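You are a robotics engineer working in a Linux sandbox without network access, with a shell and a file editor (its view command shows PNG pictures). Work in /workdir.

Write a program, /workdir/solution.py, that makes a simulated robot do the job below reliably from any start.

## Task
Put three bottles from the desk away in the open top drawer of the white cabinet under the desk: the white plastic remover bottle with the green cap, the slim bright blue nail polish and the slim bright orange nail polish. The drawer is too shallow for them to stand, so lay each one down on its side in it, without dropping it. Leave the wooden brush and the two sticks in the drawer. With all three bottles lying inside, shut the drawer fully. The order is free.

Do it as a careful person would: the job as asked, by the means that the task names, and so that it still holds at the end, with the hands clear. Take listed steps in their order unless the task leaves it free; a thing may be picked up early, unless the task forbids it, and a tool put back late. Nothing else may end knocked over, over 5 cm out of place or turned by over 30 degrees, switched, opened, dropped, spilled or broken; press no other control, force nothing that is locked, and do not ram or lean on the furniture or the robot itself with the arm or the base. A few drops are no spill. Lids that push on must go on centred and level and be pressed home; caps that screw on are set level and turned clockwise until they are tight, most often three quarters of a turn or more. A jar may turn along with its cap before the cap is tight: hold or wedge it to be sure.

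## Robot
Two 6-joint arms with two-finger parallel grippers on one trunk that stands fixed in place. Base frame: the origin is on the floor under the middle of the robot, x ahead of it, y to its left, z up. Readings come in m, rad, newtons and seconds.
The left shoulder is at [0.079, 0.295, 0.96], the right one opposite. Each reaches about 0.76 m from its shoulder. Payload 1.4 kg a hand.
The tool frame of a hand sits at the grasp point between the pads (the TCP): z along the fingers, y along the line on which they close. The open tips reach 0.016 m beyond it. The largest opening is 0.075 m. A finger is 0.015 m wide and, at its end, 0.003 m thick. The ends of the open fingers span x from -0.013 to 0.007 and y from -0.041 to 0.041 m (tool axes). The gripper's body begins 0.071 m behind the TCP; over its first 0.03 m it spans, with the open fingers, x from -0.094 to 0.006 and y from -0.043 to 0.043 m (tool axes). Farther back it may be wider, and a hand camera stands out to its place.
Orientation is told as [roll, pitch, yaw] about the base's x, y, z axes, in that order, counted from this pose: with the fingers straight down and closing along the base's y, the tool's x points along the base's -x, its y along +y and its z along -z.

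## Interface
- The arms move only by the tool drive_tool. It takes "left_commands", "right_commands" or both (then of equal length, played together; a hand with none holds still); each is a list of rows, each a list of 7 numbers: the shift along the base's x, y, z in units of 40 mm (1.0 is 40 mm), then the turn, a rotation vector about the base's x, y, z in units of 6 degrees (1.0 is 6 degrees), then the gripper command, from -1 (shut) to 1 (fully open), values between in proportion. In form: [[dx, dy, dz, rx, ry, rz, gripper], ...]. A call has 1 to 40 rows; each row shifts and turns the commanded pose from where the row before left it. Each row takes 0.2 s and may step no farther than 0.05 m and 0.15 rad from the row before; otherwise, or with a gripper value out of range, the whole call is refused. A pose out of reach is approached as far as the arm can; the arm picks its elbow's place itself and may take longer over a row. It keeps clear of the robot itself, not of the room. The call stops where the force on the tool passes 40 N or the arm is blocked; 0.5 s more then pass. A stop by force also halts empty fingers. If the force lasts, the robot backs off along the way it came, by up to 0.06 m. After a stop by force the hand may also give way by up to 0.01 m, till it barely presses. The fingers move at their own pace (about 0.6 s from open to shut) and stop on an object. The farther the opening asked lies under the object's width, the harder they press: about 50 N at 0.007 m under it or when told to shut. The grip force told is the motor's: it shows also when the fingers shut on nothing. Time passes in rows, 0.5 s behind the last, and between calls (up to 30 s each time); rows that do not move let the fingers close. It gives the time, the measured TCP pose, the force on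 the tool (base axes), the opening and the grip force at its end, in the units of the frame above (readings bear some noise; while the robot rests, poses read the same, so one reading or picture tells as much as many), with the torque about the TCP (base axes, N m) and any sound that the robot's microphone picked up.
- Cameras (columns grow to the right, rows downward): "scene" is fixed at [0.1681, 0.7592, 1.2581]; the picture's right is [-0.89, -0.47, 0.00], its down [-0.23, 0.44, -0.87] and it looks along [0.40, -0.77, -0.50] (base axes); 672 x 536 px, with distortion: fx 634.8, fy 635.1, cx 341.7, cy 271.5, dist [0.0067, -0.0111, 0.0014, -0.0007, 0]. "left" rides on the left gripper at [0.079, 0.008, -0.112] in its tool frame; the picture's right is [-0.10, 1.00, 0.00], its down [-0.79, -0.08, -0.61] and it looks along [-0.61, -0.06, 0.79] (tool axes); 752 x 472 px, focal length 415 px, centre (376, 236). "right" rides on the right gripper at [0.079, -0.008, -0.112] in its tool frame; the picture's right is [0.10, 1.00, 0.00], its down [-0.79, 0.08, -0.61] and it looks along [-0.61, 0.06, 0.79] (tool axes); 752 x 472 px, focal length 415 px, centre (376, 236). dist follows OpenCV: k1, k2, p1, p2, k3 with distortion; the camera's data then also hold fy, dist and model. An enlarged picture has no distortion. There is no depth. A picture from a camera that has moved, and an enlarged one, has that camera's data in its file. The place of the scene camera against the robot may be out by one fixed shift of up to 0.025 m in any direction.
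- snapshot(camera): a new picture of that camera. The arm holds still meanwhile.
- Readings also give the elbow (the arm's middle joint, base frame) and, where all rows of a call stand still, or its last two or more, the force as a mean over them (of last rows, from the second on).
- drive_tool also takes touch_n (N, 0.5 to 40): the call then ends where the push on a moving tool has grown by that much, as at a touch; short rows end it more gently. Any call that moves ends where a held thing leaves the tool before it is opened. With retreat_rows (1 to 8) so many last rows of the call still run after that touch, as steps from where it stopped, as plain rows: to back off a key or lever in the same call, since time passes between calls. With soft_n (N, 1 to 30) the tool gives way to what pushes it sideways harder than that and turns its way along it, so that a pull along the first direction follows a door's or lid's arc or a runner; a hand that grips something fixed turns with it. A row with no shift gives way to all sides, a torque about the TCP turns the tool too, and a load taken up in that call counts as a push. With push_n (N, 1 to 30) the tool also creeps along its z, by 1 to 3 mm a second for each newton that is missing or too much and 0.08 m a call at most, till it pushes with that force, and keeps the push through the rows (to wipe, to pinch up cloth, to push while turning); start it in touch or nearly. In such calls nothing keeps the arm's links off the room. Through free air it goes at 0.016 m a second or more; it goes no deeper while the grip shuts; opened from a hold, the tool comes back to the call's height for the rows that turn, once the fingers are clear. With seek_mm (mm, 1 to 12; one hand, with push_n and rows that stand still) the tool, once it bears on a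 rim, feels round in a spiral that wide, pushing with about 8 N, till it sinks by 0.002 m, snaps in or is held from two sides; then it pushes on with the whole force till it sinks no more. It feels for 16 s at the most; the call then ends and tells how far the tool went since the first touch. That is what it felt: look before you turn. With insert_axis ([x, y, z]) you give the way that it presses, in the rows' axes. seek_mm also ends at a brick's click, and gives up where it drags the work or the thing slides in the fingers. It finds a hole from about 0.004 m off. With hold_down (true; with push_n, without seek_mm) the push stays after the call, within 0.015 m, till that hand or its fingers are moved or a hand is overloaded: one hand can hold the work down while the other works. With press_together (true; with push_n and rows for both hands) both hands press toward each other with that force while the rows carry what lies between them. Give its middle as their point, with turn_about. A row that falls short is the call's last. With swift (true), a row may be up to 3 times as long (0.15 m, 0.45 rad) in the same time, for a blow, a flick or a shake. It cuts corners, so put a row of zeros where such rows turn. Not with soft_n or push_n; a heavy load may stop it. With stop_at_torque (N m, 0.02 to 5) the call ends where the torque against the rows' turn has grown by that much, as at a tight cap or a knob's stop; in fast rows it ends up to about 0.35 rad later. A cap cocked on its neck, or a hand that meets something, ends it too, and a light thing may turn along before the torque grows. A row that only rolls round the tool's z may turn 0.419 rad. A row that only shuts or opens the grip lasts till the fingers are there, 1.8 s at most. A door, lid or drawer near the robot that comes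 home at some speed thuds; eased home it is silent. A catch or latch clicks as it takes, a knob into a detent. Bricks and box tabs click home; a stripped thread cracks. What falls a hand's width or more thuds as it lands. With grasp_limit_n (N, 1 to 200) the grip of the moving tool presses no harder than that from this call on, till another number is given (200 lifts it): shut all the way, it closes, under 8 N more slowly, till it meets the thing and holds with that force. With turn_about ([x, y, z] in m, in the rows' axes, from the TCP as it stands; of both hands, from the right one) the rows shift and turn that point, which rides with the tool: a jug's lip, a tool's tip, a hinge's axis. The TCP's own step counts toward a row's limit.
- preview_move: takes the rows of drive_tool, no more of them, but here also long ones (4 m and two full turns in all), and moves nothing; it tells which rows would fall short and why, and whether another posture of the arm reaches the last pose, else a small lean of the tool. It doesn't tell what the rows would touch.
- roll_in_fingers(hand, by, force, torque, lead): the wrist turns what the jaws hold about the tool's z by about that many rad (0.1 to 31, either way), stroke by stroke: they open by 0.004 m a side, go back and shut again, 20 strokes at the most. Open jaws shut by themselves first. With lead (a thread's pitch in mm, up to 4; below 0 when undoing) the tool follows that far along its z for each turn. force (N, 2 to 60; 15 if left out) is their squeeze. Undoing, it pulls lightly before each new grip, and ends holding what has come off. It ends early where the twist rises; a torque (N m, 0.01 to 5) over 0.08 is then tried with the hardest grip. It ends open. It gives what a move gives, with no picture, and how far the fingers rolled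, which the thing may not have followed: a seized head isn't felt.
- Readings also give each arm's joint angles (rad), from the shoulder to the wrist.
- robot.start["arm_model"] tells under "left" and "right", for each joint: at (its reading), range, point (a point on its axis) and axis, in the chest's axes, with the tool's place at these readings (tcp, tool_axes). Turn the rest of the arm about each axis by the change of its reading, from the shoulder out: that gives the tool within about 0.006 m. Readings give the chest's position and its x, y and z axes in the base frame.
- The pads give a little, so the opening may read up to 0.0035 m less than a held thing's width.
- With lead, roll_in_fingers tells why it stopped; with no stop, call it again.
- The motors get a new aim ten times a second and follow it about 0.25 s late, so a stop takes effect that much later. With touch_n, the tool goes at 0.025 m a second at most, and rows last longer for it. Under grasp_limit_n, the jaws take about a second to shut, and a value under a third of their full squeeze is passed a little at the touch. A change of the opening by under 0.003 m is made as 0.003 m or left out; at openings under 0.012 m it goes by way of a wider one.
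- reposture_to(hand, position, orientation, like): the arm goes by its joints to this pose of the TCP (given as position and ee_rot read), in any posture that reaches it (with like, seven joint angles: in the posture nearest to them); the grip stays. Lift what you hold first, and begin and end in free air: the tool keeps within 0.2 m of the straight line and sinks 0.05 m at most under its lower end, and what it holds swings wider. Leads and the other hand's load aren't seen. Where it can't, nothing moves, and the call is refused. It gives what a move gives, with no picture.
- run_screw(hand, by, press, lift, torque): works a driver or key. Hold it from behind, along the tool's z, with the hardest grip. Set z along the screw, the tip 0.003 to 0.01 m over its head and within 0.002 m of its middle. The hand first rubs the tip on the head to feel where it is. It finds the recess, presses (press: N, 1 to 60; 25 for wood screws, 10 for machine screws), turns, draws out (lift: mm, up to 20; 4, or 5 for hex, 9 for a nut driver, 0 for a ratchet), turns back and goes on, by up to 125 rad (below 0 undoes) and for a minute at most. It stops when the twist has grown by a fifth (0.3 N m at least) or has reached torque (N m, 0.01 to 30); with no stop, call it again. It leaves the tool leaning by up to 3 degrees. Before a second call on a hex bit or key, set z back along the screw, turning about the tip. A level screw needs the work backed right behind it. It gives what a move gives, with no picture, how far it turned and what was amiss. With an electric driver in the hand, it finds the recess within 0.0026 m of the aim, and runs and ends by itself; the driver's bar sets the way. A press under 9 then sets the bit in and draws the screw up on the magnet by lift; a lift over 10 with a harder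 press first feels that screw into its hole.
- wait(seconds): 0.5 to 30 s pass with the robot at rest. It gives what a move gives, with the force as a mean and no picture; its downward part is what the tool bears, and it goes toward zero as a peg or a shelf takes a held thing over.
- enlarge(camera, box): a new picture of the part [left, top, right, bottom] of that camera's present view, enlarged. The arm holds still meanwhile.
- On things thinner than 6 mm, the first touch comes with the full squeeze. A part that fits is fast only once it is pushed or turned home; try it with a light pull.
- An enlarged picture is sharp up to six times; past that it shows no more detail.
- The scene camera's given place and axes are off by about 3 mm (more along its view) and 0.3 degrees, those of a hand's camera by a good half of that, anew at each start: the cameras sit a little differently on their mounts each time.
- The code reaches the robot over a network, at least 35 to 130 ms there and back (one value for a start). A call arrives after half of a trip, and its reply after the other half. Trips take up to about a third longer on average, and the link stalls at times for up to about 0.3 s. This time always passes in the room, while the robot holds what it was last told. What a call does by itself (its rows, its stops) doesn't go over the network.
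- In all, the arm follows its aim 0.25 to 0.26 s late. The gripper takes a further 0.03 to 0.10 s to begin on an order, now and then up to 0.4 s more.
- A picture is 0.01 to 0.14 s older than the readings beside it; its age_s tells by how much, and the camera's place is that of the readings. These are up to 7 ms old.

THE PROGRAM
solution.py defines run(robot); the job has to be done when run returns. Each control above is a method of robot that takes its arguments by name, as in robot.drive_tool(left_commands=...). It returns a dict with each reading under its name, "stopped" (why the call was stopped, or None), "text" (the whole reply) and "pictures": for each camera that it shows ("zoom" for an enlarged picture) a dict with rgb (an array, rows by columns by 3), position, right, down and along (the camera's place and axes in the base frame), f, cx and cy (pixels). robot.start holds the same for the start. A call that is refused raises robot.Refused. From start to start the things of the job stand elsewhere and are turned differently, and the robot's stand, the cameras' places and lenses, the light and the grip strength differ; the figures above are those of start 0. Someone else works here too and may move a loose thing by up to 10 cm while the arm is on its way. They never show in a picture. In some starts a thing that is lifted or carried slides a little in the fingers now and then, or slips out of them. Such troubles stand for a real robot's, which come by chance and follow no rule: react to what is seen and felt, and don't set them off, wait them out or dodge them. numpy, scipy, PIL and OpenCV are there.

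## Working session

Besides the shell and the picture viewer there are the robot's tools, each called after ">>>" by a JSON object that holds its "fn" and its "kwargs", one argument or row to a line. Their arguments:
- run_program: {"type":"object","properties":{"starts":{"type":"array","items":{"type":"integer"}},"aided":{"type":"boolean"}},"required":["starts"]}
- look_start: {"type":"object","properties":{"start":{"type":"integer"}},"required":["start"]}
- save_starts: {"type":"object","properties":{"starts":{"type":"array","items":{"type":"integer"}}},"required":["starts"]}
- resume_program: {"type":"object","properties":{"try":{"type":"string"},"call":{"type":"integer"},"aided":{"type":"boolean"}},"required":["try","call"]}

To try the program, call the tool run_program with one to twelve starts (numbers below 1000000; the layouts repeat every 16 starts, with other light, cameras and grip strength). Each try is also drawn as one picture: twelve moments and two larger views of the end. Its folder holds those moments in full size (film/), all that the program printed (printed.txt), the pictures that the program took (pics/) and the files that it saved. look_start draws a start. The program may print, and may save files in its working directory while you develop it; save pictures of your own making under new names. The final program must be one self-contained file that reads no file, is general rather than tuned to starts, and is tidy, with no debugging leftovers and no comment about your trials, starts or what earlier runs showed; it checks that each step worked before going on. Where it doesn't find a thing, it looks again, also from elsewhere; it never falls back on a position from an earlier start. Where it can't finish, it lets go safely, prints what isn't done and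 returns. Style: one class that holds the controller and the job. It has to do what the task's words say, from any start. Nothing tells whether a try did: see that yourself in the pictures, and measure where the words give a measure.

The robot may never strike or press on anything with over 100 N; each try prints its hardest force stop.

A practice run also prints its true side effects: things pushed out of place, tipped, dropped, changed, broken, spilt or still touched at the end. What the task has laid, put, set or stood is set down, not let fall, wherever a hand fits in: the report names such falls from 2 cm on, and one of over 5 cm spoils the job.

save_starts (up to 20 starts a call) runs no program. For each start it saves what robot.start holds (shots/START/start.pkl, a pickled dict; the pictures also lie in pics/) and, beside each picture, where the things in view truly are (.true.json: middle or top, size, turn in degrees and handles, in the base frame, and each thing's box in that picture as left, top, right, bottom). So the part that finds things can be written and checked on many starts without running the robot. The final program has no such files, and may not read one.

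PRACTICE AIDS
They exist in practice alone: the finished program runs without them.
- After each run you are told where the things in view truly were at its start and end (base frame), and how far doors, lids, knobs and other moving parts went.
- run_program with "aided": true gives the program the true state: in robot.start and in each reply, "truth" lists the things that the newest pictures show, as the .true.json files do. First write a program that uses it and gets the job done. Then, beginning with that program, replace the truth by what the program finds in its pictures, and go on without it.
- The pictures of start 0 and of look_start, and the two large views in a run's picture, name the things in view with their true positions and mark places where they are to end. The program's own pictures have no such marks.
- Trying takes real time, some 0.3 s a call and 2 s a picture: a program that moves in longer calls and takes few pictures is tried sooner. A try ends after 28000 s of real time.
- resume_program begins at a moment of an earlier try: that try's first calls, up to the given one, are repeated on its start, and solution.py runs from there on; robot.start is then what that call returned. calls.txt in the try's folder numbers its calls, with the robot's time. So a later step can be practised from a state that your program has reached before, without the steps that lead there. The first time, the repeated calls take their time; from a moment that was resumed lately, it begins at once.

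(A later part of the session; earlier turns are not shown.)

```bash
cd /workdir && wc -l src/*.py && cat src/a_head.py src/e_plan.py
```

```text
  240 src/a_head.py
  247 src/b_sight.py
  132 src/c_model.py
  314 src/d_look.py
  127 src/e_plan.py
  139 src/f_move.py
  350 src/g_job.py
 1549 total
"""Lay three bottles down in the open drawer under the desk and shut the drawer.

All planning is done in the frame of the furniture: the origin lies on the floor under the
middle of the cabinet's front, x runs the way the drawer shuts, y to the left, z up.
A wire model of the furniture is fitted to the pictures. That tells where the robot stands
and by how much each joint is off its reading. Bottles are found by colour and outline.
"""
from types import SimpleNamespace

import cv2
import numpy as np
from scipy.linalg import block_diag
from scipy.ndimage import maximum_filter
from scipy.spatial.transform import Rotation

# The arms. Joints: heading, shoulder, elbow, wrist pitch, wrist swing, wrist roll.
SIDE = {"left": 1, "right": -1}
OTHER = {"left": "right", "right": "left"}
LINKS = (((0, 0, 0), 2), ((0.02, 0, 0), 1), ((0, 0, 0.264), 1),
         ((-0.06, 0, 0.245), 1), ((0, 0, 0.074), 0), ((0, 0, 0), 2))
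WRIST_TO_TCP = np.array([0.044, 0, 0.1663])
JOINT_LOW = np.array([-1.9, -1.2, 0.36, -1.42, -1.42, -1.94])
JOINT_HIGH = np.array([1.9, 1.94, 2.92, 1.42, 1.42, 1.94])
JOINT_STICK = np.radians([0.19, 0.72, 0.36, 0.36, 0.25, 0.23])
JOINT_DOUBT = np.radians([0.8, 2, 2, 3, 2.5, 4])
POSTURE_DOUBT = np.repeat([0.0035, 0.008], 3)
TOOL_DOWN = np.diag([-1.0, 1.0, -1.0])
WIDE_OPEN = 0.075
FINGER_OUTLINE = ((0.007, -0.066), (0.006, 0.016), (-0.006, 0.016), (-0.0275, -0.008),
                  (-0.053, -0.031), (-0.075, -0.043), (-0.095, -0.048), (-0.095, -0.06))
FINGERTIP = np.array([0, 0, 0.016])

# The furniture.
DESK_TOP, DESK_UNDER, DESK_EDGE, DESK_END = 0.74, 0.714, -0.05, -0.32
APRON_FRONT, APRON_UNDER = -0.005, 0.642
BOARD_UNDER, BOARD_TOP = 0.581, 0.603
PANEL_UNDER, PANEL_TOP, PANEL_HALF, PANEL_THICK = 0.46, 0.576, 0.209, 0.018
FLOOR, RIM, INNER_HALF, OUTER_HALF, INNER_FRONT = 0.49, 0.55, 0.1655, 0.1785, 0.03
HANDLE_OUT, HANDLE_HEIGHT, HANDLE_HALF, HANDLE_RADIUS = 0.038, 0.516, 0.084, 0.006
PUSH_HEIGHT, STAND_OFF = 0.55, 0.03

# The bottles. Outlines are (height, radius); holds are heights that may be gripped; middle is
# the height of the centre of mass, mark that of the coloured part.
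POLISH = dict(body=((0.0, 0.0115), (0.003, 0.0124), (0.043, 0.0124), (0.047, 0.0105)),
              cap=((0.048, 0.0098), (0.077, 0.0087), (0.079, 0.007)), bands=[(0.0055, 0.0115)],
              radius=0.0128, length=0.079, holds=(0.03,), depths=(0.002, 0.008), middle=0.028,
              mark=0.026, opening=0.062, force=18)
REMOVER = dict(body=((0.0, 0.021), (0.004, 0.024), (0.089, 0.024), (0.093, 0.0226),
                     (0.111, 0.0118), (0.116, 0.011)),
               cap=((0.118, 0.0137), (0.135, 0.0137), (0.136, 0.013)), bands=[],
               radius=0.024, length=0.136, holds=(0.06, 0.07, 0.078, 0.085),
               depths=(-0.002, 0.006), middle=0.06, mark=0.127, opening=WIDE_OPEN, force=20)
BOTTLES = {"orange nail polish": dict(POLISH, colour="orange", paints=("orange", "black")),
           "blue nail polish": dict(POLISH, colour="blue", paints=("blue", "black")),
           "remover bottle": dict(REMOVER, colour="green", paints=("white", "green"))}

X, Y, Z = np.eye(3)


def unit(v):
    return v / (np.linalg.norm(v, axis=-1, keepdims=True) + 1e-12)


def turn(vector):
    """Rotation matrices for any number of rotation vectors."""
    vector = np.asarray(vector, float)
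    return Rotation.from_rotvec(vector.reshape(-1, 3)).as_matrix().reshape(vector.shape + (3,))


def about(axis, angle):
    return turn(np.asarray(angle)[..., None] * axis)


def rotated(axes, v):
    return (axes @ np.asarray(v, float)[..., None])[..., 0]


def transposed(axes):
    return np.swapaxes(axes, -1, -2)


def tool_axes(heading, pitch, roll=0.0):
    """Axes of a tool raised by pitch from straight down toward the heading."""
    return about(Z, heading) @ about(-Y, pitch) @ TOOL_DOWN @ about(Z, roll)


def axes_along(direction):
    """Any right-handed axes whose z is the given direction."""
    x = unit(np.cross(direction, np.eye(3)[np.argmin(np.abs(direction))]))
    return np.stack([x, np.cross(direction, x), direction], axis=1)


def chain(hand, q):
    """Place and axes of every joint, and last of the tool, in the robot's base frame."""
    place = np.broadcast_to([0.06, 0.3 * SIDE[hand], 0.96], q.shape[:-1] + (3,))
    axes, frames = np.eye(3), []
    for i, (offset, axis) in enumerate(LINKS):
        place = place + rotated(axes, offset)
        axes = axes @ about(np.eye(3)[axis], q[..., i])
        frames.append((place, axes))
    return frames + [(place + rotated(axes, WRIST_TO_TCP), axes)]


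def solve_joints(hand, place, axes):
    """Elbow-up joint angles for a tool pose; the arm is straight where it is out of reach."""
    wrist = place - rotated(axes, WRIST_TO_TCP) - [0.06, 0.3 * SIDE[hand], 0.96]
    heading = np.arctan2(wrist[..., 1], wrist[..., 0])
    m = about(Z, -heading) @ axes
    swing = -np.arcsin(np.clip(m[..., 1, 2], -1, 1))
    roll = np.arctan2(m[..., 1, 0], m[..., 1, 1])
    pitch = np.arctan2(m[..., 0, 2], m[..., 2, 2]) % (2 * np.pi)
    out = np.hypot(wrist[..., 0], wrist[..., 1]) - 0.02 - 0.074 * np.sin(pitch)
    up = wrist[..., 2] - 0.074 * np.cos(pitch)
    upper, fore, crook = 0.264, np.hypot(0.06, 0.245), np.arctan2(0.06, 0.245)
    cosine = (out ** 2 + up ** 2 - upper ** 2 - fore ** 2) / (2 * upper * fore)
    bend = np.arccos(np.clip(cosine, -1, 1))
    shoulder = np.arctan2(out, up) - np.arctan2(fore * np.sin(bend), upper + fore * np.cos(bend))
    elbow = np.where(cosine > 1, 0.0, bend + crook)
    return np.stack([heading, shoulder, elbow, pitch - shoulder - elbow, swing, roll], axis=-1)


def joint_room(q):
    return np.minimum(q - JOINT_LOW, JOINT_HIGH - q).min(axis=-1)


def spaced(corners, step):
    """Points along a polyline, at most step apart."""
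    corners = np.asarray(corners, float)
    runs = [np.linspace(a, b, int(np.linalg.norm(b - a) / step) + 1, endpoint=False)
            for a, b in zip(corners[:-1], corners[1:])]
    return np.vstack(runs + [corners[-1:]])


def level_grid(low, high, height, step):
    x, y = np.meshgrid(*(np.arange(a, b, step) for a, b in zip(low, high)))
    return np.c_[x.ravel(), y.ravel(), np.full(x.size, height)]


def hand_balls(hand, opening):
    """Balls (x, y, z, radius) in the tool frame that stand for the gripper and its camera."""
    x, z = spaced(FINGER_OUTLINE, 0.012).T
    thick = np.interp(z, [-0.05, -0.012, 0.016], [0.022, 0.008, 0.003])
    balls = [np.c_[x, side * (opening / 2 + out), z, 0 * x]
             for side in (1, -1) for out in (0 * thick, thick)]
    balls += [[(x, y, -0.078, 0.012) for x in (-0.087, -0.063, -0.039, -0.015)
               for y in (-0.032, 0, 0.032)],
              [(-0.044, 0, z, 0.031) for z in (-0.1, -0.125, -0.15, -0.175, -0.195)],
              [(-0.082, 0, -0.098, 0.018)],
              [(x, 0.004 * SIDE[hand], -0.121, 0.01) for x in np.arange(-0.005, 0.08, 0.013)],
              [(0.0863, 0.008 * SIDE[hand] + y, -0.1215, 0.015) for y in (-0.01, 0.01)]]
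    return np.vstack(balls)


def rings(outline, count):
    """Points round a body of revolution that stands on the origin."""
    angle = np.linspace(0, 2 * np.pi, count, endpoint=False)
    return np.vstack([np.c_[r * np.cos(angle), r * np.sin(angle), np.full(count, h)]
                      for h, r in outline])


def bottle_balls(bottle, foot, axis):
    """Balls that stand for a bottle with its foot and axis as given."""
    r, (neck, cap_radius) = bottle.radius, bottle.cap[0]
    inner = [(0, 0, h, r) for h in np.linspace(r, bottle.body[2][0], 6)]
    inner += [(0, 0, h, cap_radius) for h in np.linspace(neck, bottle.length - cap_radius, 3)]
    rims = rings([(0, r), (bottle.length, cap_radius)], 8)
    balls = np.vstack([inner, np.c_[rims, np.zeros(len(rims))]])
    return np.c_[foot + balls[:, :3] @ axes_along(axis).T, balls[:, 3]]


def block(low, high):
    low, high = np.array(low, float), np.array(high, float)
    return SimpleNamespace(centre=(low + high) / 2, half=np.abs(high - low) / 2, axes=np.eye(3),
                           round=False)


def rod(a, b, radius):
    a, b = np.array(a, float), np.array(b, float)
    return SimpleNamespace(centre=(a + b) / 2, axes=axes_along(unit(b - a)), round=True,
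                           half=np.array([radius, radius, np.linalg.norm(b - a) / 2]))


def bottle_solids(bottle):
    if bottle.foot is None:
        return []
    neck, cap_radius = bottle.cap[0]
    foot, neck, top = (bottle.foot + h * bottle.axis for h in (0, neck, bottle.length))
    return [rod(foot, neck, bottle.radius), rod(neck, top, cap_radius)]


def gap(balls, solids):
    """Least distance of each set of balls from the solids; below zero where they overlap."""
    least = np.full(balls.shape[:-2], 1.0)
    for solid in solids:
        p = np.abs((balls[..., :3] - solid.centre) @ solid.axes)
        x, y, z = p[..., 0], p[..., 1], p[..., 2] - solid.half[2]
        if solid.round:
            x = np.hypot(x, y) - solid.half[0]
            outside, deepest = np.maximum(x, 0) ** 2, np.maximum(x, z)
        else:
            x, y = x - solid.half[0], y - solid.half[1]
            outside = np.maximum(x, 0) ** 2 + np.maximum(y, 0) ** 2
            deepest = np.maximum(np.maximum(x, y), z)
        distance = np.sqrt(outside + np.maximum(z, 0) ** 2) + np.minimum(deepest, 0)
        least = np.minimum(least, (distance - balls[..., 3]).min(axis=-1))
    return least


def fixed_solids():
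    """The desk and the cabinet."""
    solids = [block((DESK_EDGE, DESK_END, DESK_UNDER), (0.65, 1.5, DESK_TOP)),
              block((APRON_FRONT, DESK_END + 0.03, APRON_UNDER), (0.02, 1.5, DESK_UNDER)),
              block((-0.02, DESK_END + 0.03, 0), (0.03, DESK_END + 0.08, DESK_UNDER)),
              block((0, -PANEL_HALF, BOARD_UNDER), (0.5, PANEL_HALF, BOARD_TOP)),
              block((0, -PANEL_HALF, 0), (0.5, PANEL_HALF, PANEL_UNDER - 0.003))]
    return solids + [block((PANEL_THICK, s * (PANEL_HALF - 0.018), 0), (0.5, s * PANEL_HALF, 0.6))
                     for s in (1, -1)]


def outer_solids():
    """The space beside the desk and deep over it, where other things stand."""
    return [block((-1, -1, 0), (1, DESK_END - 0.27, 1.2)), block((0.28, -1, 0), (1, 1.5, 1.3))]


def drawer_solids(out, floor=FLOOR, face=0.0):
    """The drawer, drawn out by that much; its floor and its face may be set back."""
    front, back, under = PANEL_THICK - out, 0.5 - out, floor - 0.01
    bar = np.array([-out - HANDLE_OUT, 0, HANDLE_HEIGHT])
    return [block((face - out, -PANEL_HALF, PANEL_UNDER), (front, PANEL_HALF, PANEL_TOP)),
            block((front, -OUTER_HALF, under), (INNER_FRONT - out, OUTER_HALF, RIM)),
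            block((front, -OUTER_HALF, under), (back, -INNER_HALF, RIM)),
            block((front, INNER_HALF, under), (back, OUTER_HALF, RIM)),
            block((front, -OUTER_HALF, under), (back, OUTER_HALF, floor)),
            rod(bar - HANDLE_HALF * Y, bar + HANDLE_HALF * Y, HANDLE_RADIUS)]


def shortfall(value, wanted):
    """A cost that grows as a margin falls under what is wanted."""
    return np.maximum(0, 1 - value / wanted) ** 2

    # Planning.

    def grasp_solids(self, hand, bottle):
        """What is in the way of a grasp; fingertips may come near to what a bottle lies on."""
        solids = self.room_solids(hand, without=bottle, floor=FLOOR - 0.016)
        if bottle.axis[2] < 0.7 and bottle.foot[2] > DESK_TOP:
            solids[0].centre[2] -= 0.012
        return solids

    def grasps(self, hand, bottle, least_margin=0.004):
        """Clear ways to take hold of a bottle by its body, each with its cost."""
        standing = bottle.axis[2] > 0.7
        slants = np.arange(45, 96, 5) if standing else np.r_[70:111:10, 250:291:10]
        spins = np.arange(-70, 71, 10) if standing else np.arange(-45, 46, 7.5)
        holds = bottle.holds if standing else bottle.middle + np.array([-0.15, 0, 0.15]) * bottle.middle
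        openings = [bottle.opening, 2 * bottle.radius + 0.02]
        slant, spin, hold, depth = (a.ravel() for a in np.meshgrid(
            np.radians(slants), np.radians(spins), holds, bottle.depths))
        heading = self.heading_to(hand, bottle.foot)
        inward = about(Z, heading) @ X if standing else -Z
        inward = unit(inward - bottle.axis * (inward @ bottle.axis))
        inward = rotated(about(bottle.axis, spin), inward)
        sine, cosine = np.sin(slant)[:, None], np.cos(slant)[:, None]
        z = np.abs(sine) * inward - cosine * bottle.axis
        x = -np.sign(sine) * cosine * inward - sine * bottle.axis
        axes = np.stack([x, np.cross(z, x), z], axis=-1)
        place = bottle.foot + hold[:, None] * bottle.axis - depth[:, None] * inward
        back = -0.075 * z if standing else 0.03 * Z - 0.05 * z
        way_in = self.line(hand, place, axes, back)
        lift = self.line(hand, place, axes, 0.025 * Z - 0.01 * z, 2)
        room = np.minimum(joint_room(way_in).min(axis=-1), joint_room(lift).min(axis=-1))
        solids, found = self.grasp_solids(hand, bottle), []
        reachable = np.flatnonzero(room > 0)
        for opening in openings:
            clear = gap(self.arm_balls(hand, way_in[reachable], opening), solids).min(axis=-1)
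            for i, margin in zip(reachable, clear):
                if margin > least_margin:
                    cost = (8 * shortfall(margin, 0.022) + 3 * shortfall(room[i], 0.35)
                            + 0.4 * spin[i] ** 2 + 12 * abs(hold[i] - bottle.middle)
                            + 60 * (depth[i] - bottle.depths[0]) + 25 * (openings[0] - opening))
                    found.append(SimpleNamespace(
                        hand=hand, bottle=bottle, place=place[i], axes=axes[i], back=back[i],
                        opening=opening, cost=cost, margin=margin,
                        slant=slant[i],
                        foot=(bottle.foot - place[i]) @ axes[i], axis=bottle.axis @ axes[i]))
        return sorted(found, key=lambda grasp: grasp.cost)

    def judge_beds(self, grasp, choices, solids, reserved):
        """Cost of laying the held bottle down at each (x, y, heading, tilt, lean)."""
        bottle, hand = grasp.bottle, grasp.hand
        x, y, heading, tilt, lean = choices.T
        down = unit(Z - grasp.axis * grasp.axis[2])
        held = np.stack([grasp.axis, np.cross(-down, grasp.axis), -down])
        axes = about(Z, heading) @ about(-Y, tilt) @ about(X, lean) @ held
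        axis = rotated(axes, grasp.axis)
        load = bottle_balls(bottle, grasp.foot, grasp.axis)
        opening = 2 * bottle.radius + 0.012
        gripper = hand_balls(hand, opening)
        tips = gripper[:, 2] > -0.012
        under = [(part[:, 3] - axes[:, 2] @ part[:, :3].T).max(axis=1)
                 for part in (load, gripper[tips], gripper[~tips])]
        place = np.c_[x, y, 0 * x] - rotated(axes, grasp.foot + grasp.axis * bottle.length / 2)
        place[:, 2] = FLOOR + np.maximum(under[0], under[1])
        foot = place + rotated(axes, grasp.foot)
        fall = foot[:, 2] + bottle.middle * axis[:, 2] - FLOOR - bottle.radius
        heel = place[:, 2] - under[2] - FLOOR
        rise = 0.075 * Z - 0.025 * axes[:, :, 2] * [2, 2, 1]
        way_out = self.line(hand, place, axes, rise, 4)
        sinking = np.clip(place[:, 2] - FLOOR - under[1], 0, fall + 0.004)
        way_out[:, 0] = self.joints_for(hand, place - sinking[:, None] * Z, axes)
        pressed = self.joints_for(hand, place - (sinking[:, None] + 0.008) * Z, axes)
        room = np.minimum(joint_room(way_out).min(axis=-1), joint_room(pressed))
        cost = (shortfall(room, 0.3) + 90 * fall + 2 * tilt ** 2 + 2 * lean ** 2
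                + 3 * shortfall(heel, 0.015))
        cost[(room < 0) | (heel < 0.004) | (fall > 0.016)] = np.inf
        margin = np.zeros(len(cost))
        live = np.flatnonzero(np.isfinite(cost))
        lying = np.concatenate([place[live, None] + load[:, :3] @ transposed(axes[live]),
                                np.broadcast_to(load[:, 3:], (len(live), len(load), 1))], axis=-1)
        margin[live] = gap(lying, solids + reserved)
        for steps in (slice(0, 1), slice(1, None)):
            live = live[margin[live] > 0.002]
            balls = self.arm_balls(hand, way_out[live, steps], opening, load)
            margin[live] = np.minimum(margin[live], gap(balls, solids).min(axis=-1))
        cost = np.where(margin > 0.002, cost + 10 * shortfall(margin, 0.022), np.inf)
        return SimpleNamespace(cost=cost, margin=margin, fall=fall, place=place, axes=axes,
                               rise=rise, foot=foot, axis=axis)

    def bed_for(self, grasp, reserved, near=None):
        """The best place and pose in the drawer for a bottle that is held like this, or None."""
        solids = self.room_solids(grasp.hand, without=grasp.bottle, floor=FLOOR - 0.04)
        side = INNER_HALF - grasp.bottle.radius
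        low = np.array([INNER_FRONT - self.out + grasp.bottle.radius, -side, -7, 0, -0.5])
        high = np.array([-0.03, side, 7, 0.35, 0.5])
        spread = np.array([0.015, 0.02, 0.2, 0.1, 0.12])
        choices = self.random.uniform(low, high, (5000, 5))
        if near is not None:
            choices[:300] = near + self.random.normal(size=(300, 5)) * spread / 3
        for scale in (1, 0.5, 0.3, 0.15):
            choices = np.clip(choices, low, high)
            cost = self.judge_beds(grasp, choices, solids, reserved).cost
            if near is not None:
                cost += np.minimum(0.1 * (((choices - near) / spread) ** 2).sum(axis=1), 1.5)
            best = choices[np.argsort(cost)[:min(12, np.isfinite(cost).sum())]]
            if not len(best):
                return None
            noise = self.random.normal(size=(30, len(best), 5)) * spread
            choices = np.vstack([best, *(best + scale * noise)])
        judged = self.judge_beds(grasp, best[:1], solids, reserved)
        return SimpleNamespace(choice=best[0], **{k: v[0] for k, v in vars(judged).items()})

    def plan_for(self, bottle, reserved=()):
        """The cheapest pair of a grasp and a bed for this bottle, or None."""
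        best, reserved = None, list(reserved)
        for hand in SIDE:
            change = 0.3 * (hand != self.hand)
            slants = {}
            for grasp in self.grasps(hand, bottle):
                slants.setdefault(grasp.slant, grasp)
            for grasp in sorted(slants.values(), key=lambda g: g.cost + abs(np.cos(g.slant)))[:5]:
                if best and grasp.cost + change + 0.4 > best.cost:
                    continue
                bed = self.bed_for(grasp, reserved)
                if bed and (best is None or grasp.cost + bed.cost + change < best.cost):
                    best = SimpleNamespace(grasp=grasp, bed=bed, reserved=reserved,
                                           cost=grasp.cost + bed.cost + change)
        return best
```

```bash
cd /workdir && cat src/f_move.py src/g_job.py
```

```text
    # Moving.

    def send(self, hand, path, **options):
        """Command these joint angles, one set a row. Gives whether all of them were played."""
        for first in range(0, len(path), 40):
            place, axes = chain(hand, np.vstack([self.aim[hand], path[first:first + 40]]))[-1]
            turns = Rotation.from_matrix(axes[1:] @ transposed(axes[:-1])).as_rotvec(degrees=True)
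            grip = np.full(len(turns), np.clip(2 * self.opening[hand] / WIDE_OPEN - 1, -1, 1))
            rows = np.c_[np.diff(place, axis=0) / 0.04, turns / 6, grip]
            self.reading = self.robot.drive_tool(**{hand + "_commands": rows.tolist()}, **options)
            if self.reading["stopped"] or "out of reach" in self.reading["text"]:
                self.aim[hand], self.strain[hand] = self.joints(hand), np.zeros(6)
                return False
            for q in path[first:first + 40]:
                strain = self.strain[hand] + q - self.aim[hand]
                self.aim[hand], self.strain[hand] = q, np.clip(strain, -JOINT_STICK, JOINT_STICK)
        return True

    def play(self, hand, path, speed, lead=1.0):
        """Move the joints as the path tells, starting and ending gently, at about that speed.

        A joint sticks till its aim leads it by some strain; that is added, times lead.
        """
        path = spaced(np.vstack([self.joints(hand), path]), 0.01)
        place, axes = chain(hand, path)[-1]
        turns = Rotation.from_matrix(axes[1:] @ transposed(axes[:-1])).magnitude()
        steps = np.maximum(np.linalg.norm(np.diff(place, axis=0), axis=1), 0.27 * turns)
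        way = np.r_[0, np.cumsum(steps + 1e-9)]
        pace = np.minimum(np.arange(1, 4 + way[-1] / (0.2 * speed)), 3)
        pace = np.minimum(pace, pace[::-1])
        stations = np.r_[0, np.cumsum(pace)] / pace.sum() * way[-1]
        path = np.stack([np.interp(stations, way, q) for q in path.T], axis=1)
        strain, aims = self.strain[hand], []
        offset = self.aim[hand] - lead * strain - path[0]
        for q, step in zip(path[1:], np.diff(path, axis=0)):
            strain = np.clip(strain + np.clip(6 * step, -0.012, 0.012), -JOINT_STICK, JOINT_STICK)
            aims.append(q + offset + lead * strain)
        return self.send(hand, np.array(aims))

    def set_fingers(self, hand, opening, **options):
        self.opening[hand] = opening
        self.send(hand, np.tile(self.aim[hand], (2, 1)), **options)

    def check_motion(self, done):
        """Raise a setback if the held bottle has gone or something has stopped the arm."""
        grasp = self.grip
        if grasp and self.reading[grasp.hand + "_opening"] < grasp.bottle.cap[0][1]:
            self.grip = grasp.bottle.foot = None
            raise Setback(f"the {grasp.bottle.name} slipped out of the fingers")
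        if not done and self.reading["stopped"]:
            raise Setback(f"the arm was stopped: {self.reading['stopped']}")

    def settle(self, hand, q, tolerance):
        """The joints are soft and stick, so aim beyond what is missing till the tool is there."""
        place, axes = self.tool(hand, q)
        for lead in (1, 1, 0.6, 0.4, 0.3, 0.2):
            now, now_axes = self.tool(hand)
            twist = Rotation.from_matrix(axes @ now_axes.T).magnitude()
            if max(np.linalg.norm(place - now), 0.1 * twist) < tolerance:
                return
            self.check_motion(self.play(hand, q, 0.1, lead))

    def slide(self, hand, place, axes, speed=0.05, tolerance=0.002):
        """Go straight to a pose nearby."""
        start, start_axes = self.tool(hand)
        share = np.linspace(0, 1, 8)[:, None]
        twist = Rotation.from_matrix(axes @ start_axes.T).as_rotvec()
        path = self.joints_for(hand, start + share * (place - start), turn(share * twist) @ start_axes)
        if joint_room(path[-1]) < -0.06:
            raise Setback("the place is out of reach")
        self.check_motion(self.play(hand, path, speed))
        self.settle(hand, path[-1], tolerance)

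    def route(self, hand, goal):
        """A curve in the joints to the goal that keeps clear of everything."""
        start, grasp = self.joints(hand), self.grip
        load = grasp and bottle_balls(grasp.bottle, grasp.foot, grasp.axis)
        opening = max(self.reading[hand + "_opening"], self.opening[hand])
        solids = self.room_solids(hand, without=grasp and grasp.bottle)
        s = (1 - np.cos(np.linspace(0, np.pi, 24)))[:, None] / 2
        shapes = 4 * s * (1 - s) * np.c_[1 + 0 * s, 4 * s - 2]

        def judge(bends):
            q = start + s * (goal - start) + shapes @ bends
            balls = self.arm_balls(hand, q, opening, load)
            clear = gap(balls, solids)
            strides = np.linalg.norm(np.gradient(balls[..., ::9, :3], axis=1), axis=-1).max(axis=-1)
            toll = 1 + 12 * shortfall(clear, 0.055) + 20 * shortfall(joint_room(q) + 0.1, 0.12)
            if grasp:
                x, y, _ = self.tool(hand, q)[0].transpose(2, 0, 1)
                aside = np.maximum(np.abs(y) - INNER_HALF, INNER_FRONT - self.out - x)
                toll += 10 * np.clip(np.minimum(aside, DESK_EDGE - x) + 0.02, 0, 0.1)
            least = min(0.015, clear[0, [0, -1]].min() - 0.003)
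            return (strides * toll).sum(axis=1) + 100 * np.maximum(least - clear.min(axis=1), 0), q, clear

        best = np.zeros((1, 2, 6))
        for width in (0.35, 0.25, 0.15, 0.1, 0.06, 0.04):
            noise = self.random.normal(size=(48, 2, 6)) * [[1], [0.5]] * self.random.random((48, 1, 1))
            bends = np.vstack([best, np.resize(best, noise.shape) + width * noise])
            cost, paths, clear = judge(bends)
            best = bends[np.argsort(cost)[:4]]
        path, clear = paths[cost.argmin()], clear[cost.argmin()]
        if clear.min() < min(0.008, clear[[0, -1]].min() - 0.004):
            raise Setback("there is no clear way for the arm")
        return path

    def travel(self, hand, goal, tolerance=0.004):
        pose = self.tool(hand, goal)
        self.leave_posture(hand, goal - self.joints(hand))
        goal = self.joints_for(hand, *pose)
        path = self.route(hand, goal)
        self.check_motion(self.play(hand, path, 0.1 if self.grip else 0.13))
        self.settle(hand, goal, tolerance)

    def use(self, hand):
        """Make room for this hand by parking the other."""
        if hand != self.hand:
            self.travel(OTHER[hand], self.parked(OTHER[hand]), 0.03)
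            self.hand = hand

    def look_at(self, hand, target, distance, pitch, aside=0.0):
        """Take a picture of a point with the hand's camera, the fingers clear of the view."""
        offset, lens = self.mounts[hand]
        sight = lens @ unit(np.array([0, -0.33, 1]))
        swing, tilt, scale = (a.ravel() for a in np.meshgrid(
            np.linspace(-0.6, 0.6, 9), np.linspace(-0.3, 0.3, 5), (0.85, 1, 1.15)))
        axes = tool_axes(self.heading_to(hand, target) / 2 + aside + swing, pitch + tilt)
        place = target - rotated(axes, offset + distance * scale[:, None] * sight)
        q = self.joints_for(hand, place, axes)
        clear = gap(self.arm_balls(hand, q, WIDE_OPEN), self.room_solids(hand))
        cost = (swing ** 2 + 3 * tilt ** 2 + 2 * np.abs(scale - 1) + 5 * shortfall(clear, 0.06)
                + shortfall(joint_room(q), 0.25))
        cost[(clear < 0.025) | (joint_room(q) < 0)] = np.inf
        if not np.isfinite(cost.min()):
            return None
        self.opening[hand] = WIDE_OPEN
        self.travel(hand, q[cost.argmin()], 0.03)
        return self.look(hand)

    # The steps of the job.

    def stowed(self, bottle):
        """Whether the bottle was last seen lying on its side inside the drawer."""
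        if bottle.foot is None:
            return False
        x, y, z = (bottle.foot + np.outer([0, bottle.length], bottle.axis)).T
        return (abs(bottle.axis[2]) < 0.3 and z.max() < FLOOR + bottle.radius + 0.02
                and np.abs(y).max() < INNER_HALF + 0.005 and x.min() > INNER_FRONT - self.out - 0.005)

    def get_bearings(self):
        pictures = self.robot.start["pictures"]
        for _ in range(3):
            views = {camera: self.view_of(camera, picture) for camera, picture in pictures.items()}
            if self.find_furniture(views):
                break
            for hand in SIDE:
                place, axes = self.read_pose(hand)
                place += [-0.03, 0.04 * SIDE[hand], 0.02]
                self.play(hand, solve_joints(hand, place, axes), 0.1)
            pictures = {camera: self.robot.snapshot(camera=camera)["pictures"][camera]
                        for camera in pictures}
        else:
            raise Setback("the desk and the open drawer were not found")
        for camera in (*SIDE, "scene"):
            self.paint(views[camera])
            self.update_bottles(views[camera])
            if camera in SIDE:
                self.update_contents(views[camera])

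    def change_to(self, hand):
        """Go on with this hand; one that has been waiting takes its bearings on the drawer first."""
        if hand != self.hand:
            self.use(hand)
            self.look_at(hand, np.array([-self.out / 2, 0, FLOOR]), 0.45, 0)

    def survey(self, hand):
        """Look into the drawer and over the desk, and search on for any bottle not seen."""
        self.use(hand)
        middle = np.array([-self.out / 2 - 0.01, 0, FLOOR])
        places = [(middle, 0.5, 0, 0)]
        places += [(np.array([0.06, y, DESK_TOP + 0.03]), 0.36, 0.45, aside)
                   for y, aside in ((0, 0), (0.15, 0.4), (-0.15, -0.4), (0, 0.7), (0, -0.7))]
        places += [(middle + [0.12, y, 0], 0.4, 0.35, 0) for y in (0.08, -0.08)]
        missing = {bottle.name for bottle in self.bottles}
        for i, place in enumerate(places):
            view = self.look_at(hand, *place)
            views = [view] if view else []
            if i < 2:
                views.insert(0, self.look("scene"))
            for view in views:
                missing -= self.update_bottles(view)
                if view.camera == hand:
                    self.update_contents(view)
            if not missing:
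                return
        for bottle in self.bottles:
            if bottle.name in missing:
                bottle.foot = None

    def next_plan(self):
        """Plan for the bottle nearest to the robot, and keep a bed free for the largest one."""
        waiting = sorted((b for b in self.bottles if b.foot is not None and not self.stowed(b)),
                         key=lambda bottle: bottle.foot[0])
        largest = max(waiting, key=lambda bottle: bottle.length, default=None)
        self.planning, best, reserved = True, None, []
        if len(waiting) > 1 and largest.length > POLISH["length"]:
            everything = self.bottles
            self.bottles = [b for b in everything if self.stowed(b)]
            plan = self.plan_for(largest)
            self.bottles = everything
            if plan:
                bed, reach = plan.bed, plan.bed.axes[:, 1] * (largest.radius + 0.018)
                reserved = [rod(bed.foot, bed.foot + largest.length * bed.axis, largest.radius + 0.004),
                            rod(bed.place - reach, bed.place + reach, 0.015)]
        for bottle in waiting:
            kept = [] if bottle is largest else reserved
            plan = self.plan_for(bottle, kept) or (kept and self.plan_for(bottle))
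            if plan and (best is None or plan.cost < best.cost):
                best = plan
            if best and best.cost < 4:
                break
        self.planning = False
        return best

    def lookout(self, grasp):
        """Joint angles just short of a grasp, tipped down till the camera sees over the desk's edge."""
        tipped = max(grasp.slant - 1.08, 0) if grasp.bottle.axis[2] > 0.7 else 0
        turns = about(unit(np.cross(Z, -grasp.back)), np.linspace(0, tipped, 5))
        q = self.joints_for(grasp.hand, grasp.place + turns @ grasp.back, turns @ grasp.axes)
        clear = gap(self.arm_balls(grasp.hand, q, grasp.opening), self.room_solids(grasp.hand))
        usable = (joint_room(q) > 0) & (clear > min(0.02, clear[0] - 0.002))
        return q[max(np.flatnonzero(usable), default=0)]

    def aim_again(self, grasp, leeway):
        """Look at the bottle, and give a grasp that suits it now and is much like this one."""
        hand, bottle = grasp.hand, grasp.bottle
        view = self.look(hand)
        expected = self.in_sight(view, bottle) > 0.4
        if bottle.name not in self.update_bottles(view) and expected:
            raise Setback(f"the {bottle.name} is no longer where it was")

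        def change(new):
            twist = np.arccos(min((np.trace(new.axes @ grasp.axes.T) - 1) / 2, 1))
            return twist + 10 * np.linalg.norm(new.foot - grasp.foot) + 15 * abs(new.opening - grasp.opening)

        alike = [new for new in self.grasps(hand, bottle, least_margin=0.001)
                 if change(new) + 12 * np.linalg.norm(new.place - grasp.place) < leeway]
        if not alike:
            raise Setback(f"the {bottle.name} cannot be taken as planned")
        grasp = min(alike, key=lambda new: new.cost + 6 * change(new))
        self.opening[hand] = grasp.opening
        return grasp

    def take(self, grasp):
        """Close in on the bottle, looking three times on the way, then grip and lift it."""
        hand, bottle = grasp.hand, grasp.bottle
        self.opening[hand] = grasp.opening
        self.travel(hand, self.lookout(grasp), 0.008)
        grasp = self.aim_again(grasp, 1.5)
        self.travel(hand, self.joints_for(hand, grasp.place + grasp.back, grasp.axes))
        for leeway, shares in ((0.45, [0.5]), (0.25, [0.2, 0])):
            grasp = self.aim_again(grasp, leeway)
            for share in shares:
                self.slide(hand, grasp.place + share * grasp.back, grasp.axes)
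        self.set_fingers(hand, 0, grasp_limit_n=bottle.force)
        self.reading = self.robot.wait(seconds=0.5)
        if not 0.8 < self.reading[hand + "_opening"] / (2 * bottle.radius) < 1.12:
            raise Setback(f"the fingers did not close on the {bottle.name}")
        place, axes = self.tool(hand)
        grasp.foot = (bottle.foot - place) @ axes * [1, 0, 1]
        grasp.axis = unit(bottle.axis @ axes * [1, 0, 1])
        grasp.place, grasp.axes, self.grip = place, axes, grasp
        self.slide(hand, place + 0.025 * Z - 0.01 * axes[:, 2], axes, tolerance=0.006)

    def set_down(self, place, axes, rise):
        """Lower the held bottle till it rests, ease it out of the fingers and rise."""
        hand, bottle = self.grip.hand, self.grip.bottle
        self.slide(hand, place + 0.4 * rise, axes, tolerance=0.003)
        self.slide(hand, place + 0.014 * Z, axes, tolerance=0.003)
        stalls = 0
        while stalls < 2:
            now = self.tool(hand)[0]
            if now[2] < place[2] - 0.02:
                raise Setback("the bottle found nothing to rest on")
            if stalls == 0:
                unloaded = self.aim[hand], self.strain[hand]
            lower = np.r_[(place[:2] + now[:2]) / 2, now[2] - 0.006]
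            self.check_motion(self.play(hand, self.joints_for(hand, lower, axes), 0.05))
            stalls = stalls + 1 if now[2] - self.tool(hand)[0][2] < 0.0025 else 0
        self.send(hand, unloaded[0][None])
        self.strain[hand] = unloaded[1]
        self.spread[3, 3] += 0.004 ** 2
        self.set_fingers(hand, 0, grasp_limit_n=3)
        self.follow_grip()
        self.grip = None
        self.set_fingers(hand, 2 * bottle.radius + 0.012)
        place, axes = self.tool(hand)
        self.slide(hand, place + rise, axes, tolerance=0.01)

    def lay_down(self, plan):
        """Carry the held bottle over its bed, check bed and grip there, and set it down."""
        grasp, hand = self.grip, self.grip.hand
        bed = plan.bed
        for _ in range(4):
            self.travel(hand, self.joints_for(hand, bed.place + bed.rise, bed.axes), 0.006)
            view = self.look(hand)
            self.update_grip(view)
            self.update_bottles(view)
            self.update_contents(view)
            old, bed = bed, self.bed_for(grasp, plan.reserved, near=bed.choice)
            if bed is None:
                raise Setback(f"there is no room for the {grasp.bottle.name}")
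            if np.linalg.norm(bed.place - old.place) < 0.025 and np.trace(bed.axes @ old.axes.T) > 2.9:
                self.set_down(bed.place, bed.axes, bed.rise)
                return
        raise Setback(f"the {grasp.bottle.name} does not stay put in the fingers")

    def back_off(self):
        """After a setback, put back what is held, open the fingers and draw the hand away."""
        hand, grasp = self.hand, self.grip
        if grasp:
            self.travel(hand, self.joints_for(hand, grasp.place + 0.04 * Z, grasp.axes))
            self.set_down(grasp.place, grasp.axes, grasp.back)
            return
        if self.reading[hand + "_opening"] < 0.055:
            self.set_fingers(hand, min(self.reading[hand + "_opening"] + 0.02, WIDE_OPEN))
        place, axes = self.tool(hand)
        way = self.line(hand, place, axes, 0.02 * Z - 0.05 * axes[:, 2])
        clear = gap(self.arm_balls(hand, way, self.opening[hand]), self.room_solids(hand))
        if clear[0] < 0.03 and clear[-1] > clear[0] and joint_room(way).min() > 0:
            self.slide(hand, *self.tool(hand, way[-1]), tolerance=0.02)

    def stow_bottles(self):
        """Survey, plan and put one bottle away, round after round, till a survey shows all inside."""
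        hand = min(SIDE, key=lambda hand: np.linalg.norm(self.shoulder(hand)[:2]))
        setbacks, troubled = 0, False
        for _ in range(16):
            try:
                if troubled:
                    self.back_off()
                self.survey(hand)
                if all(map(self.stowed, self.bottles)):
                    return
                plan = self.next_plan()
                hand = plan.grasp.hand if plan else OTHER[hand]
                if plan is None:
                    raise Setback("no bottle that is left can be seen and reached")
                self.change_to(hand)
                self.take(plan.grasp)
                self.lay_down(plan)
                setbacks, troubled = 0, False
            except Setback as setback:
                setbacks, troubled = setbacks + 1, True
                if setbacks == 7:
                    raise
                print(f"Trying again: {setback}.")
        raise Setback("the bottles do not stay put")

    def plan_push(self, hand):
        """Where to set the shut fingertips on the drawer's face, and how to turn the hand on the way."""
        start = max(self.out, 0.01)
        outs = np.r_[start + STAND_OFF, np.linspace(start, 0, 6), -0.02]
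        solids = fixed_solids() + outer_solids() + self.robot_solids(hand)
        tips = np.flatnonzero(hand_balls(hand, 0)[:, 2] > -0.03)

        def joints_at(choice, out):
            share = np.clip(1 - out / start, 0, 1)[:, None]
            angles = choice[..., None, 1:4] * (1 - share) + choice[..., None, 4:] * share
            axes = tool_axes(*np.moveaxis(angles, -1, 0))
            tip = np.stack(np.broadcast_arrays(-out, choice[..., :1], PUSH_HEIGHT), axis=-1)
            return self.joints_for(hand, tip - rotated(axes, FINGERTIP), axes)

        def judge(choices):
            q = joints_at(choices, outs)
            room = joint_room(q).min(axis=1)
            live = np.flatnonzero(room > 0)
            balls = self.arm_balls(hand, q[live, :-1], 0)
            on_drawer = balls + np.minimum(outs[:-1], start)[:, None, None] * [1, 0, 0, 0]
            clear = np.minimum(gap(np.delete(balls, tips, axis=2), solids),
                               gap(np.delete(on_drawer, tips, axis=2), drawer_solids(0))).min(axis=1)
            ahead = (on_drawer[:, :, tips, 0] * (on_drawer[:, :, tips, 2] < PANEL_TOP + 0.01)).max(axis=(1, 2))
            square = self.tool(hand, q[live])[1][..., 0, 2].mean(axis=1)
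            cost = np.full(len(choices), np.inf)
            cost[live] = (8 * shortfall(clear, 0.025) + 3 * shortfall(room[live], 0.4) + 100 * ahead
                          + 4 * np.abs(choices[live, 0]) + 2 * shortfall(square, 0.9)
                          + 0.2 * ((choices[live, 1:4] - choices[live, 4:]) ** 2).sum(axis=1)
                          + 100 * (clear < 0.006))
            return cost

        low, high = np.array([[-0.17, -1.3, -0.2, -1.8, -1, 0.4, -1.8], [0.17, 1.3, 1.2, 1.8, 1, 1.4, 1.8]])
        choices = self.random.uniform(low, high, (4000, 7))
        for scale in (0.15, 0.1, 0.07, 0.04, 0.02, 0.01, 0):
            cost = judge(choices)
            best = choices[np.argsort(cost)[:12]]
            noise = self.random.normal(size=(25, 12, 7)) * (high - low) * scale
            choices = np.clip(np.vstack([best, *(best + noise)]), low, high)
        return SimpleNamespace(hand=hand, cost=cost.min(), start=outs[0],
                               joints_at=lambda out: joints_at(best[0], np.atleast_1d(out)))

    def move_drawer(self, out):
        """Note that the drawer, with all that is in it, has been pushed to this place."""
        shift = (self.out - out) * X
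        for box in self.contents:
            box.centre = box.centre + shift
        for bottle in filter(self.stowed, self.bottles):
            bottle.foot = bottle.foot + shift
        self.state[3] = out
        self.spread[3, 3] += 0.005 ** 2

    def push_drawer(self, force):
        """Push the drawer slowly by its face, and press it home with about that force."""
        self.planning = True
        push = min((self.plan_push(hand) for hand in SIDE), key=lambda push: push.cost)
        self.planning = False
        if push.cost > 100:
            raise Setback("no hand can reach to shut the drawer")
        hand = push.hand
        self.change_to(hand)
        self.set_fingers(hand, 0, grasp_limit_n=20)
        self.travel(hand, push.joints_at(push.start)[0])
        self.look(hand)
        self.settle(hand, push.joints_at(self.out + STAND_OFF)[0], 0.004)

        def tip_out():
            place, axes = self.tool(hand)
            return -(place + axes @ FINGERTIP)[0]

        reached, idle = tip_out(), 0
        while idle < 0.06:
            stride = np.clip(reached / 3, 0.0025, 0.06)
            path = push.joints_at(np.linspace(reached, reached - stride, 5))
            done = self.play(hand, path[1:] + 0.7 * (self.joints(hand) - path[0]), 0.05)
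            before, reached = reached, tip_out()
            idle = idle + stride if before - reached < 0.2 * stride else 0
            if "click" in str(self.reading.get("heard")):
                force = min(force, 10)
            resistance = -about(Z, self.state[2])[:, 0] @ self.reading[hand + "_ft_force"]
            if not done or resistance > (force if reached < 0.008 else 30):
                break
        self.move_drawer(np.clip(reached, 0, self.out))
        way_back = push.joints_at(np.linspace(reached, min(reached + 0.09, push.start + 0.02), 5))
        way_back += np.linspace(1, 0, 5)[:, None] * (self.joints(hand) - way_back[0])
        self.check_motion(self.play(hand, way_back, 0.06))

    def shut_drawer(self):
        """Push, harder each time, till a picture shows the drawer's face flush with the cabinet."""
        for force in (18, 25, 30, 30):
            try:
                self.push_drawer(force)
            except Setback as setback:
                print(f"Trying again: {setback}.")
                self.back_off()
            for pitch in (0.3, 0):
                view = self.look_at(self.hand, np.array([-self.out, 0, PANEL_TOP]), 0.3, pitch)
                if view and view.merit and self.out < 0.003:
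                    self.shut = True
                    return
        raise Setback("the drawer does not shut fully")

    def leave_off(self):
        """Set down whatever is still held, and take the hand away."""
        for _ in range(3):
            try:
                if self.grip or not self.shut:
                    self.back_off()
                self.travel(self.hand, self.parked(self.hand), 0.03)
                return
            except (Setback, self.robot.Refused) as setback:
                print(f"Could not take the hand away: {setback}.")

    def run(self):
        try:
            self.get_bearings()
            self.stow_bottles()
            self.shut_drawer()
        except (Setback, self.robot.Refused) as setback:
            print(f"Giving up: {setback}.")
        if self.hand:
            self.leave_off()
        for bottle in self.bottles:
            if not self.stowed(bottle):
                print(f"Not done: the {bottle.name} is not known to lie in the drawer.")
        if not self.shut:
            print("Not done: the drawer is not shut.")


def run(robot):
    BottleJob(robot).run()
```

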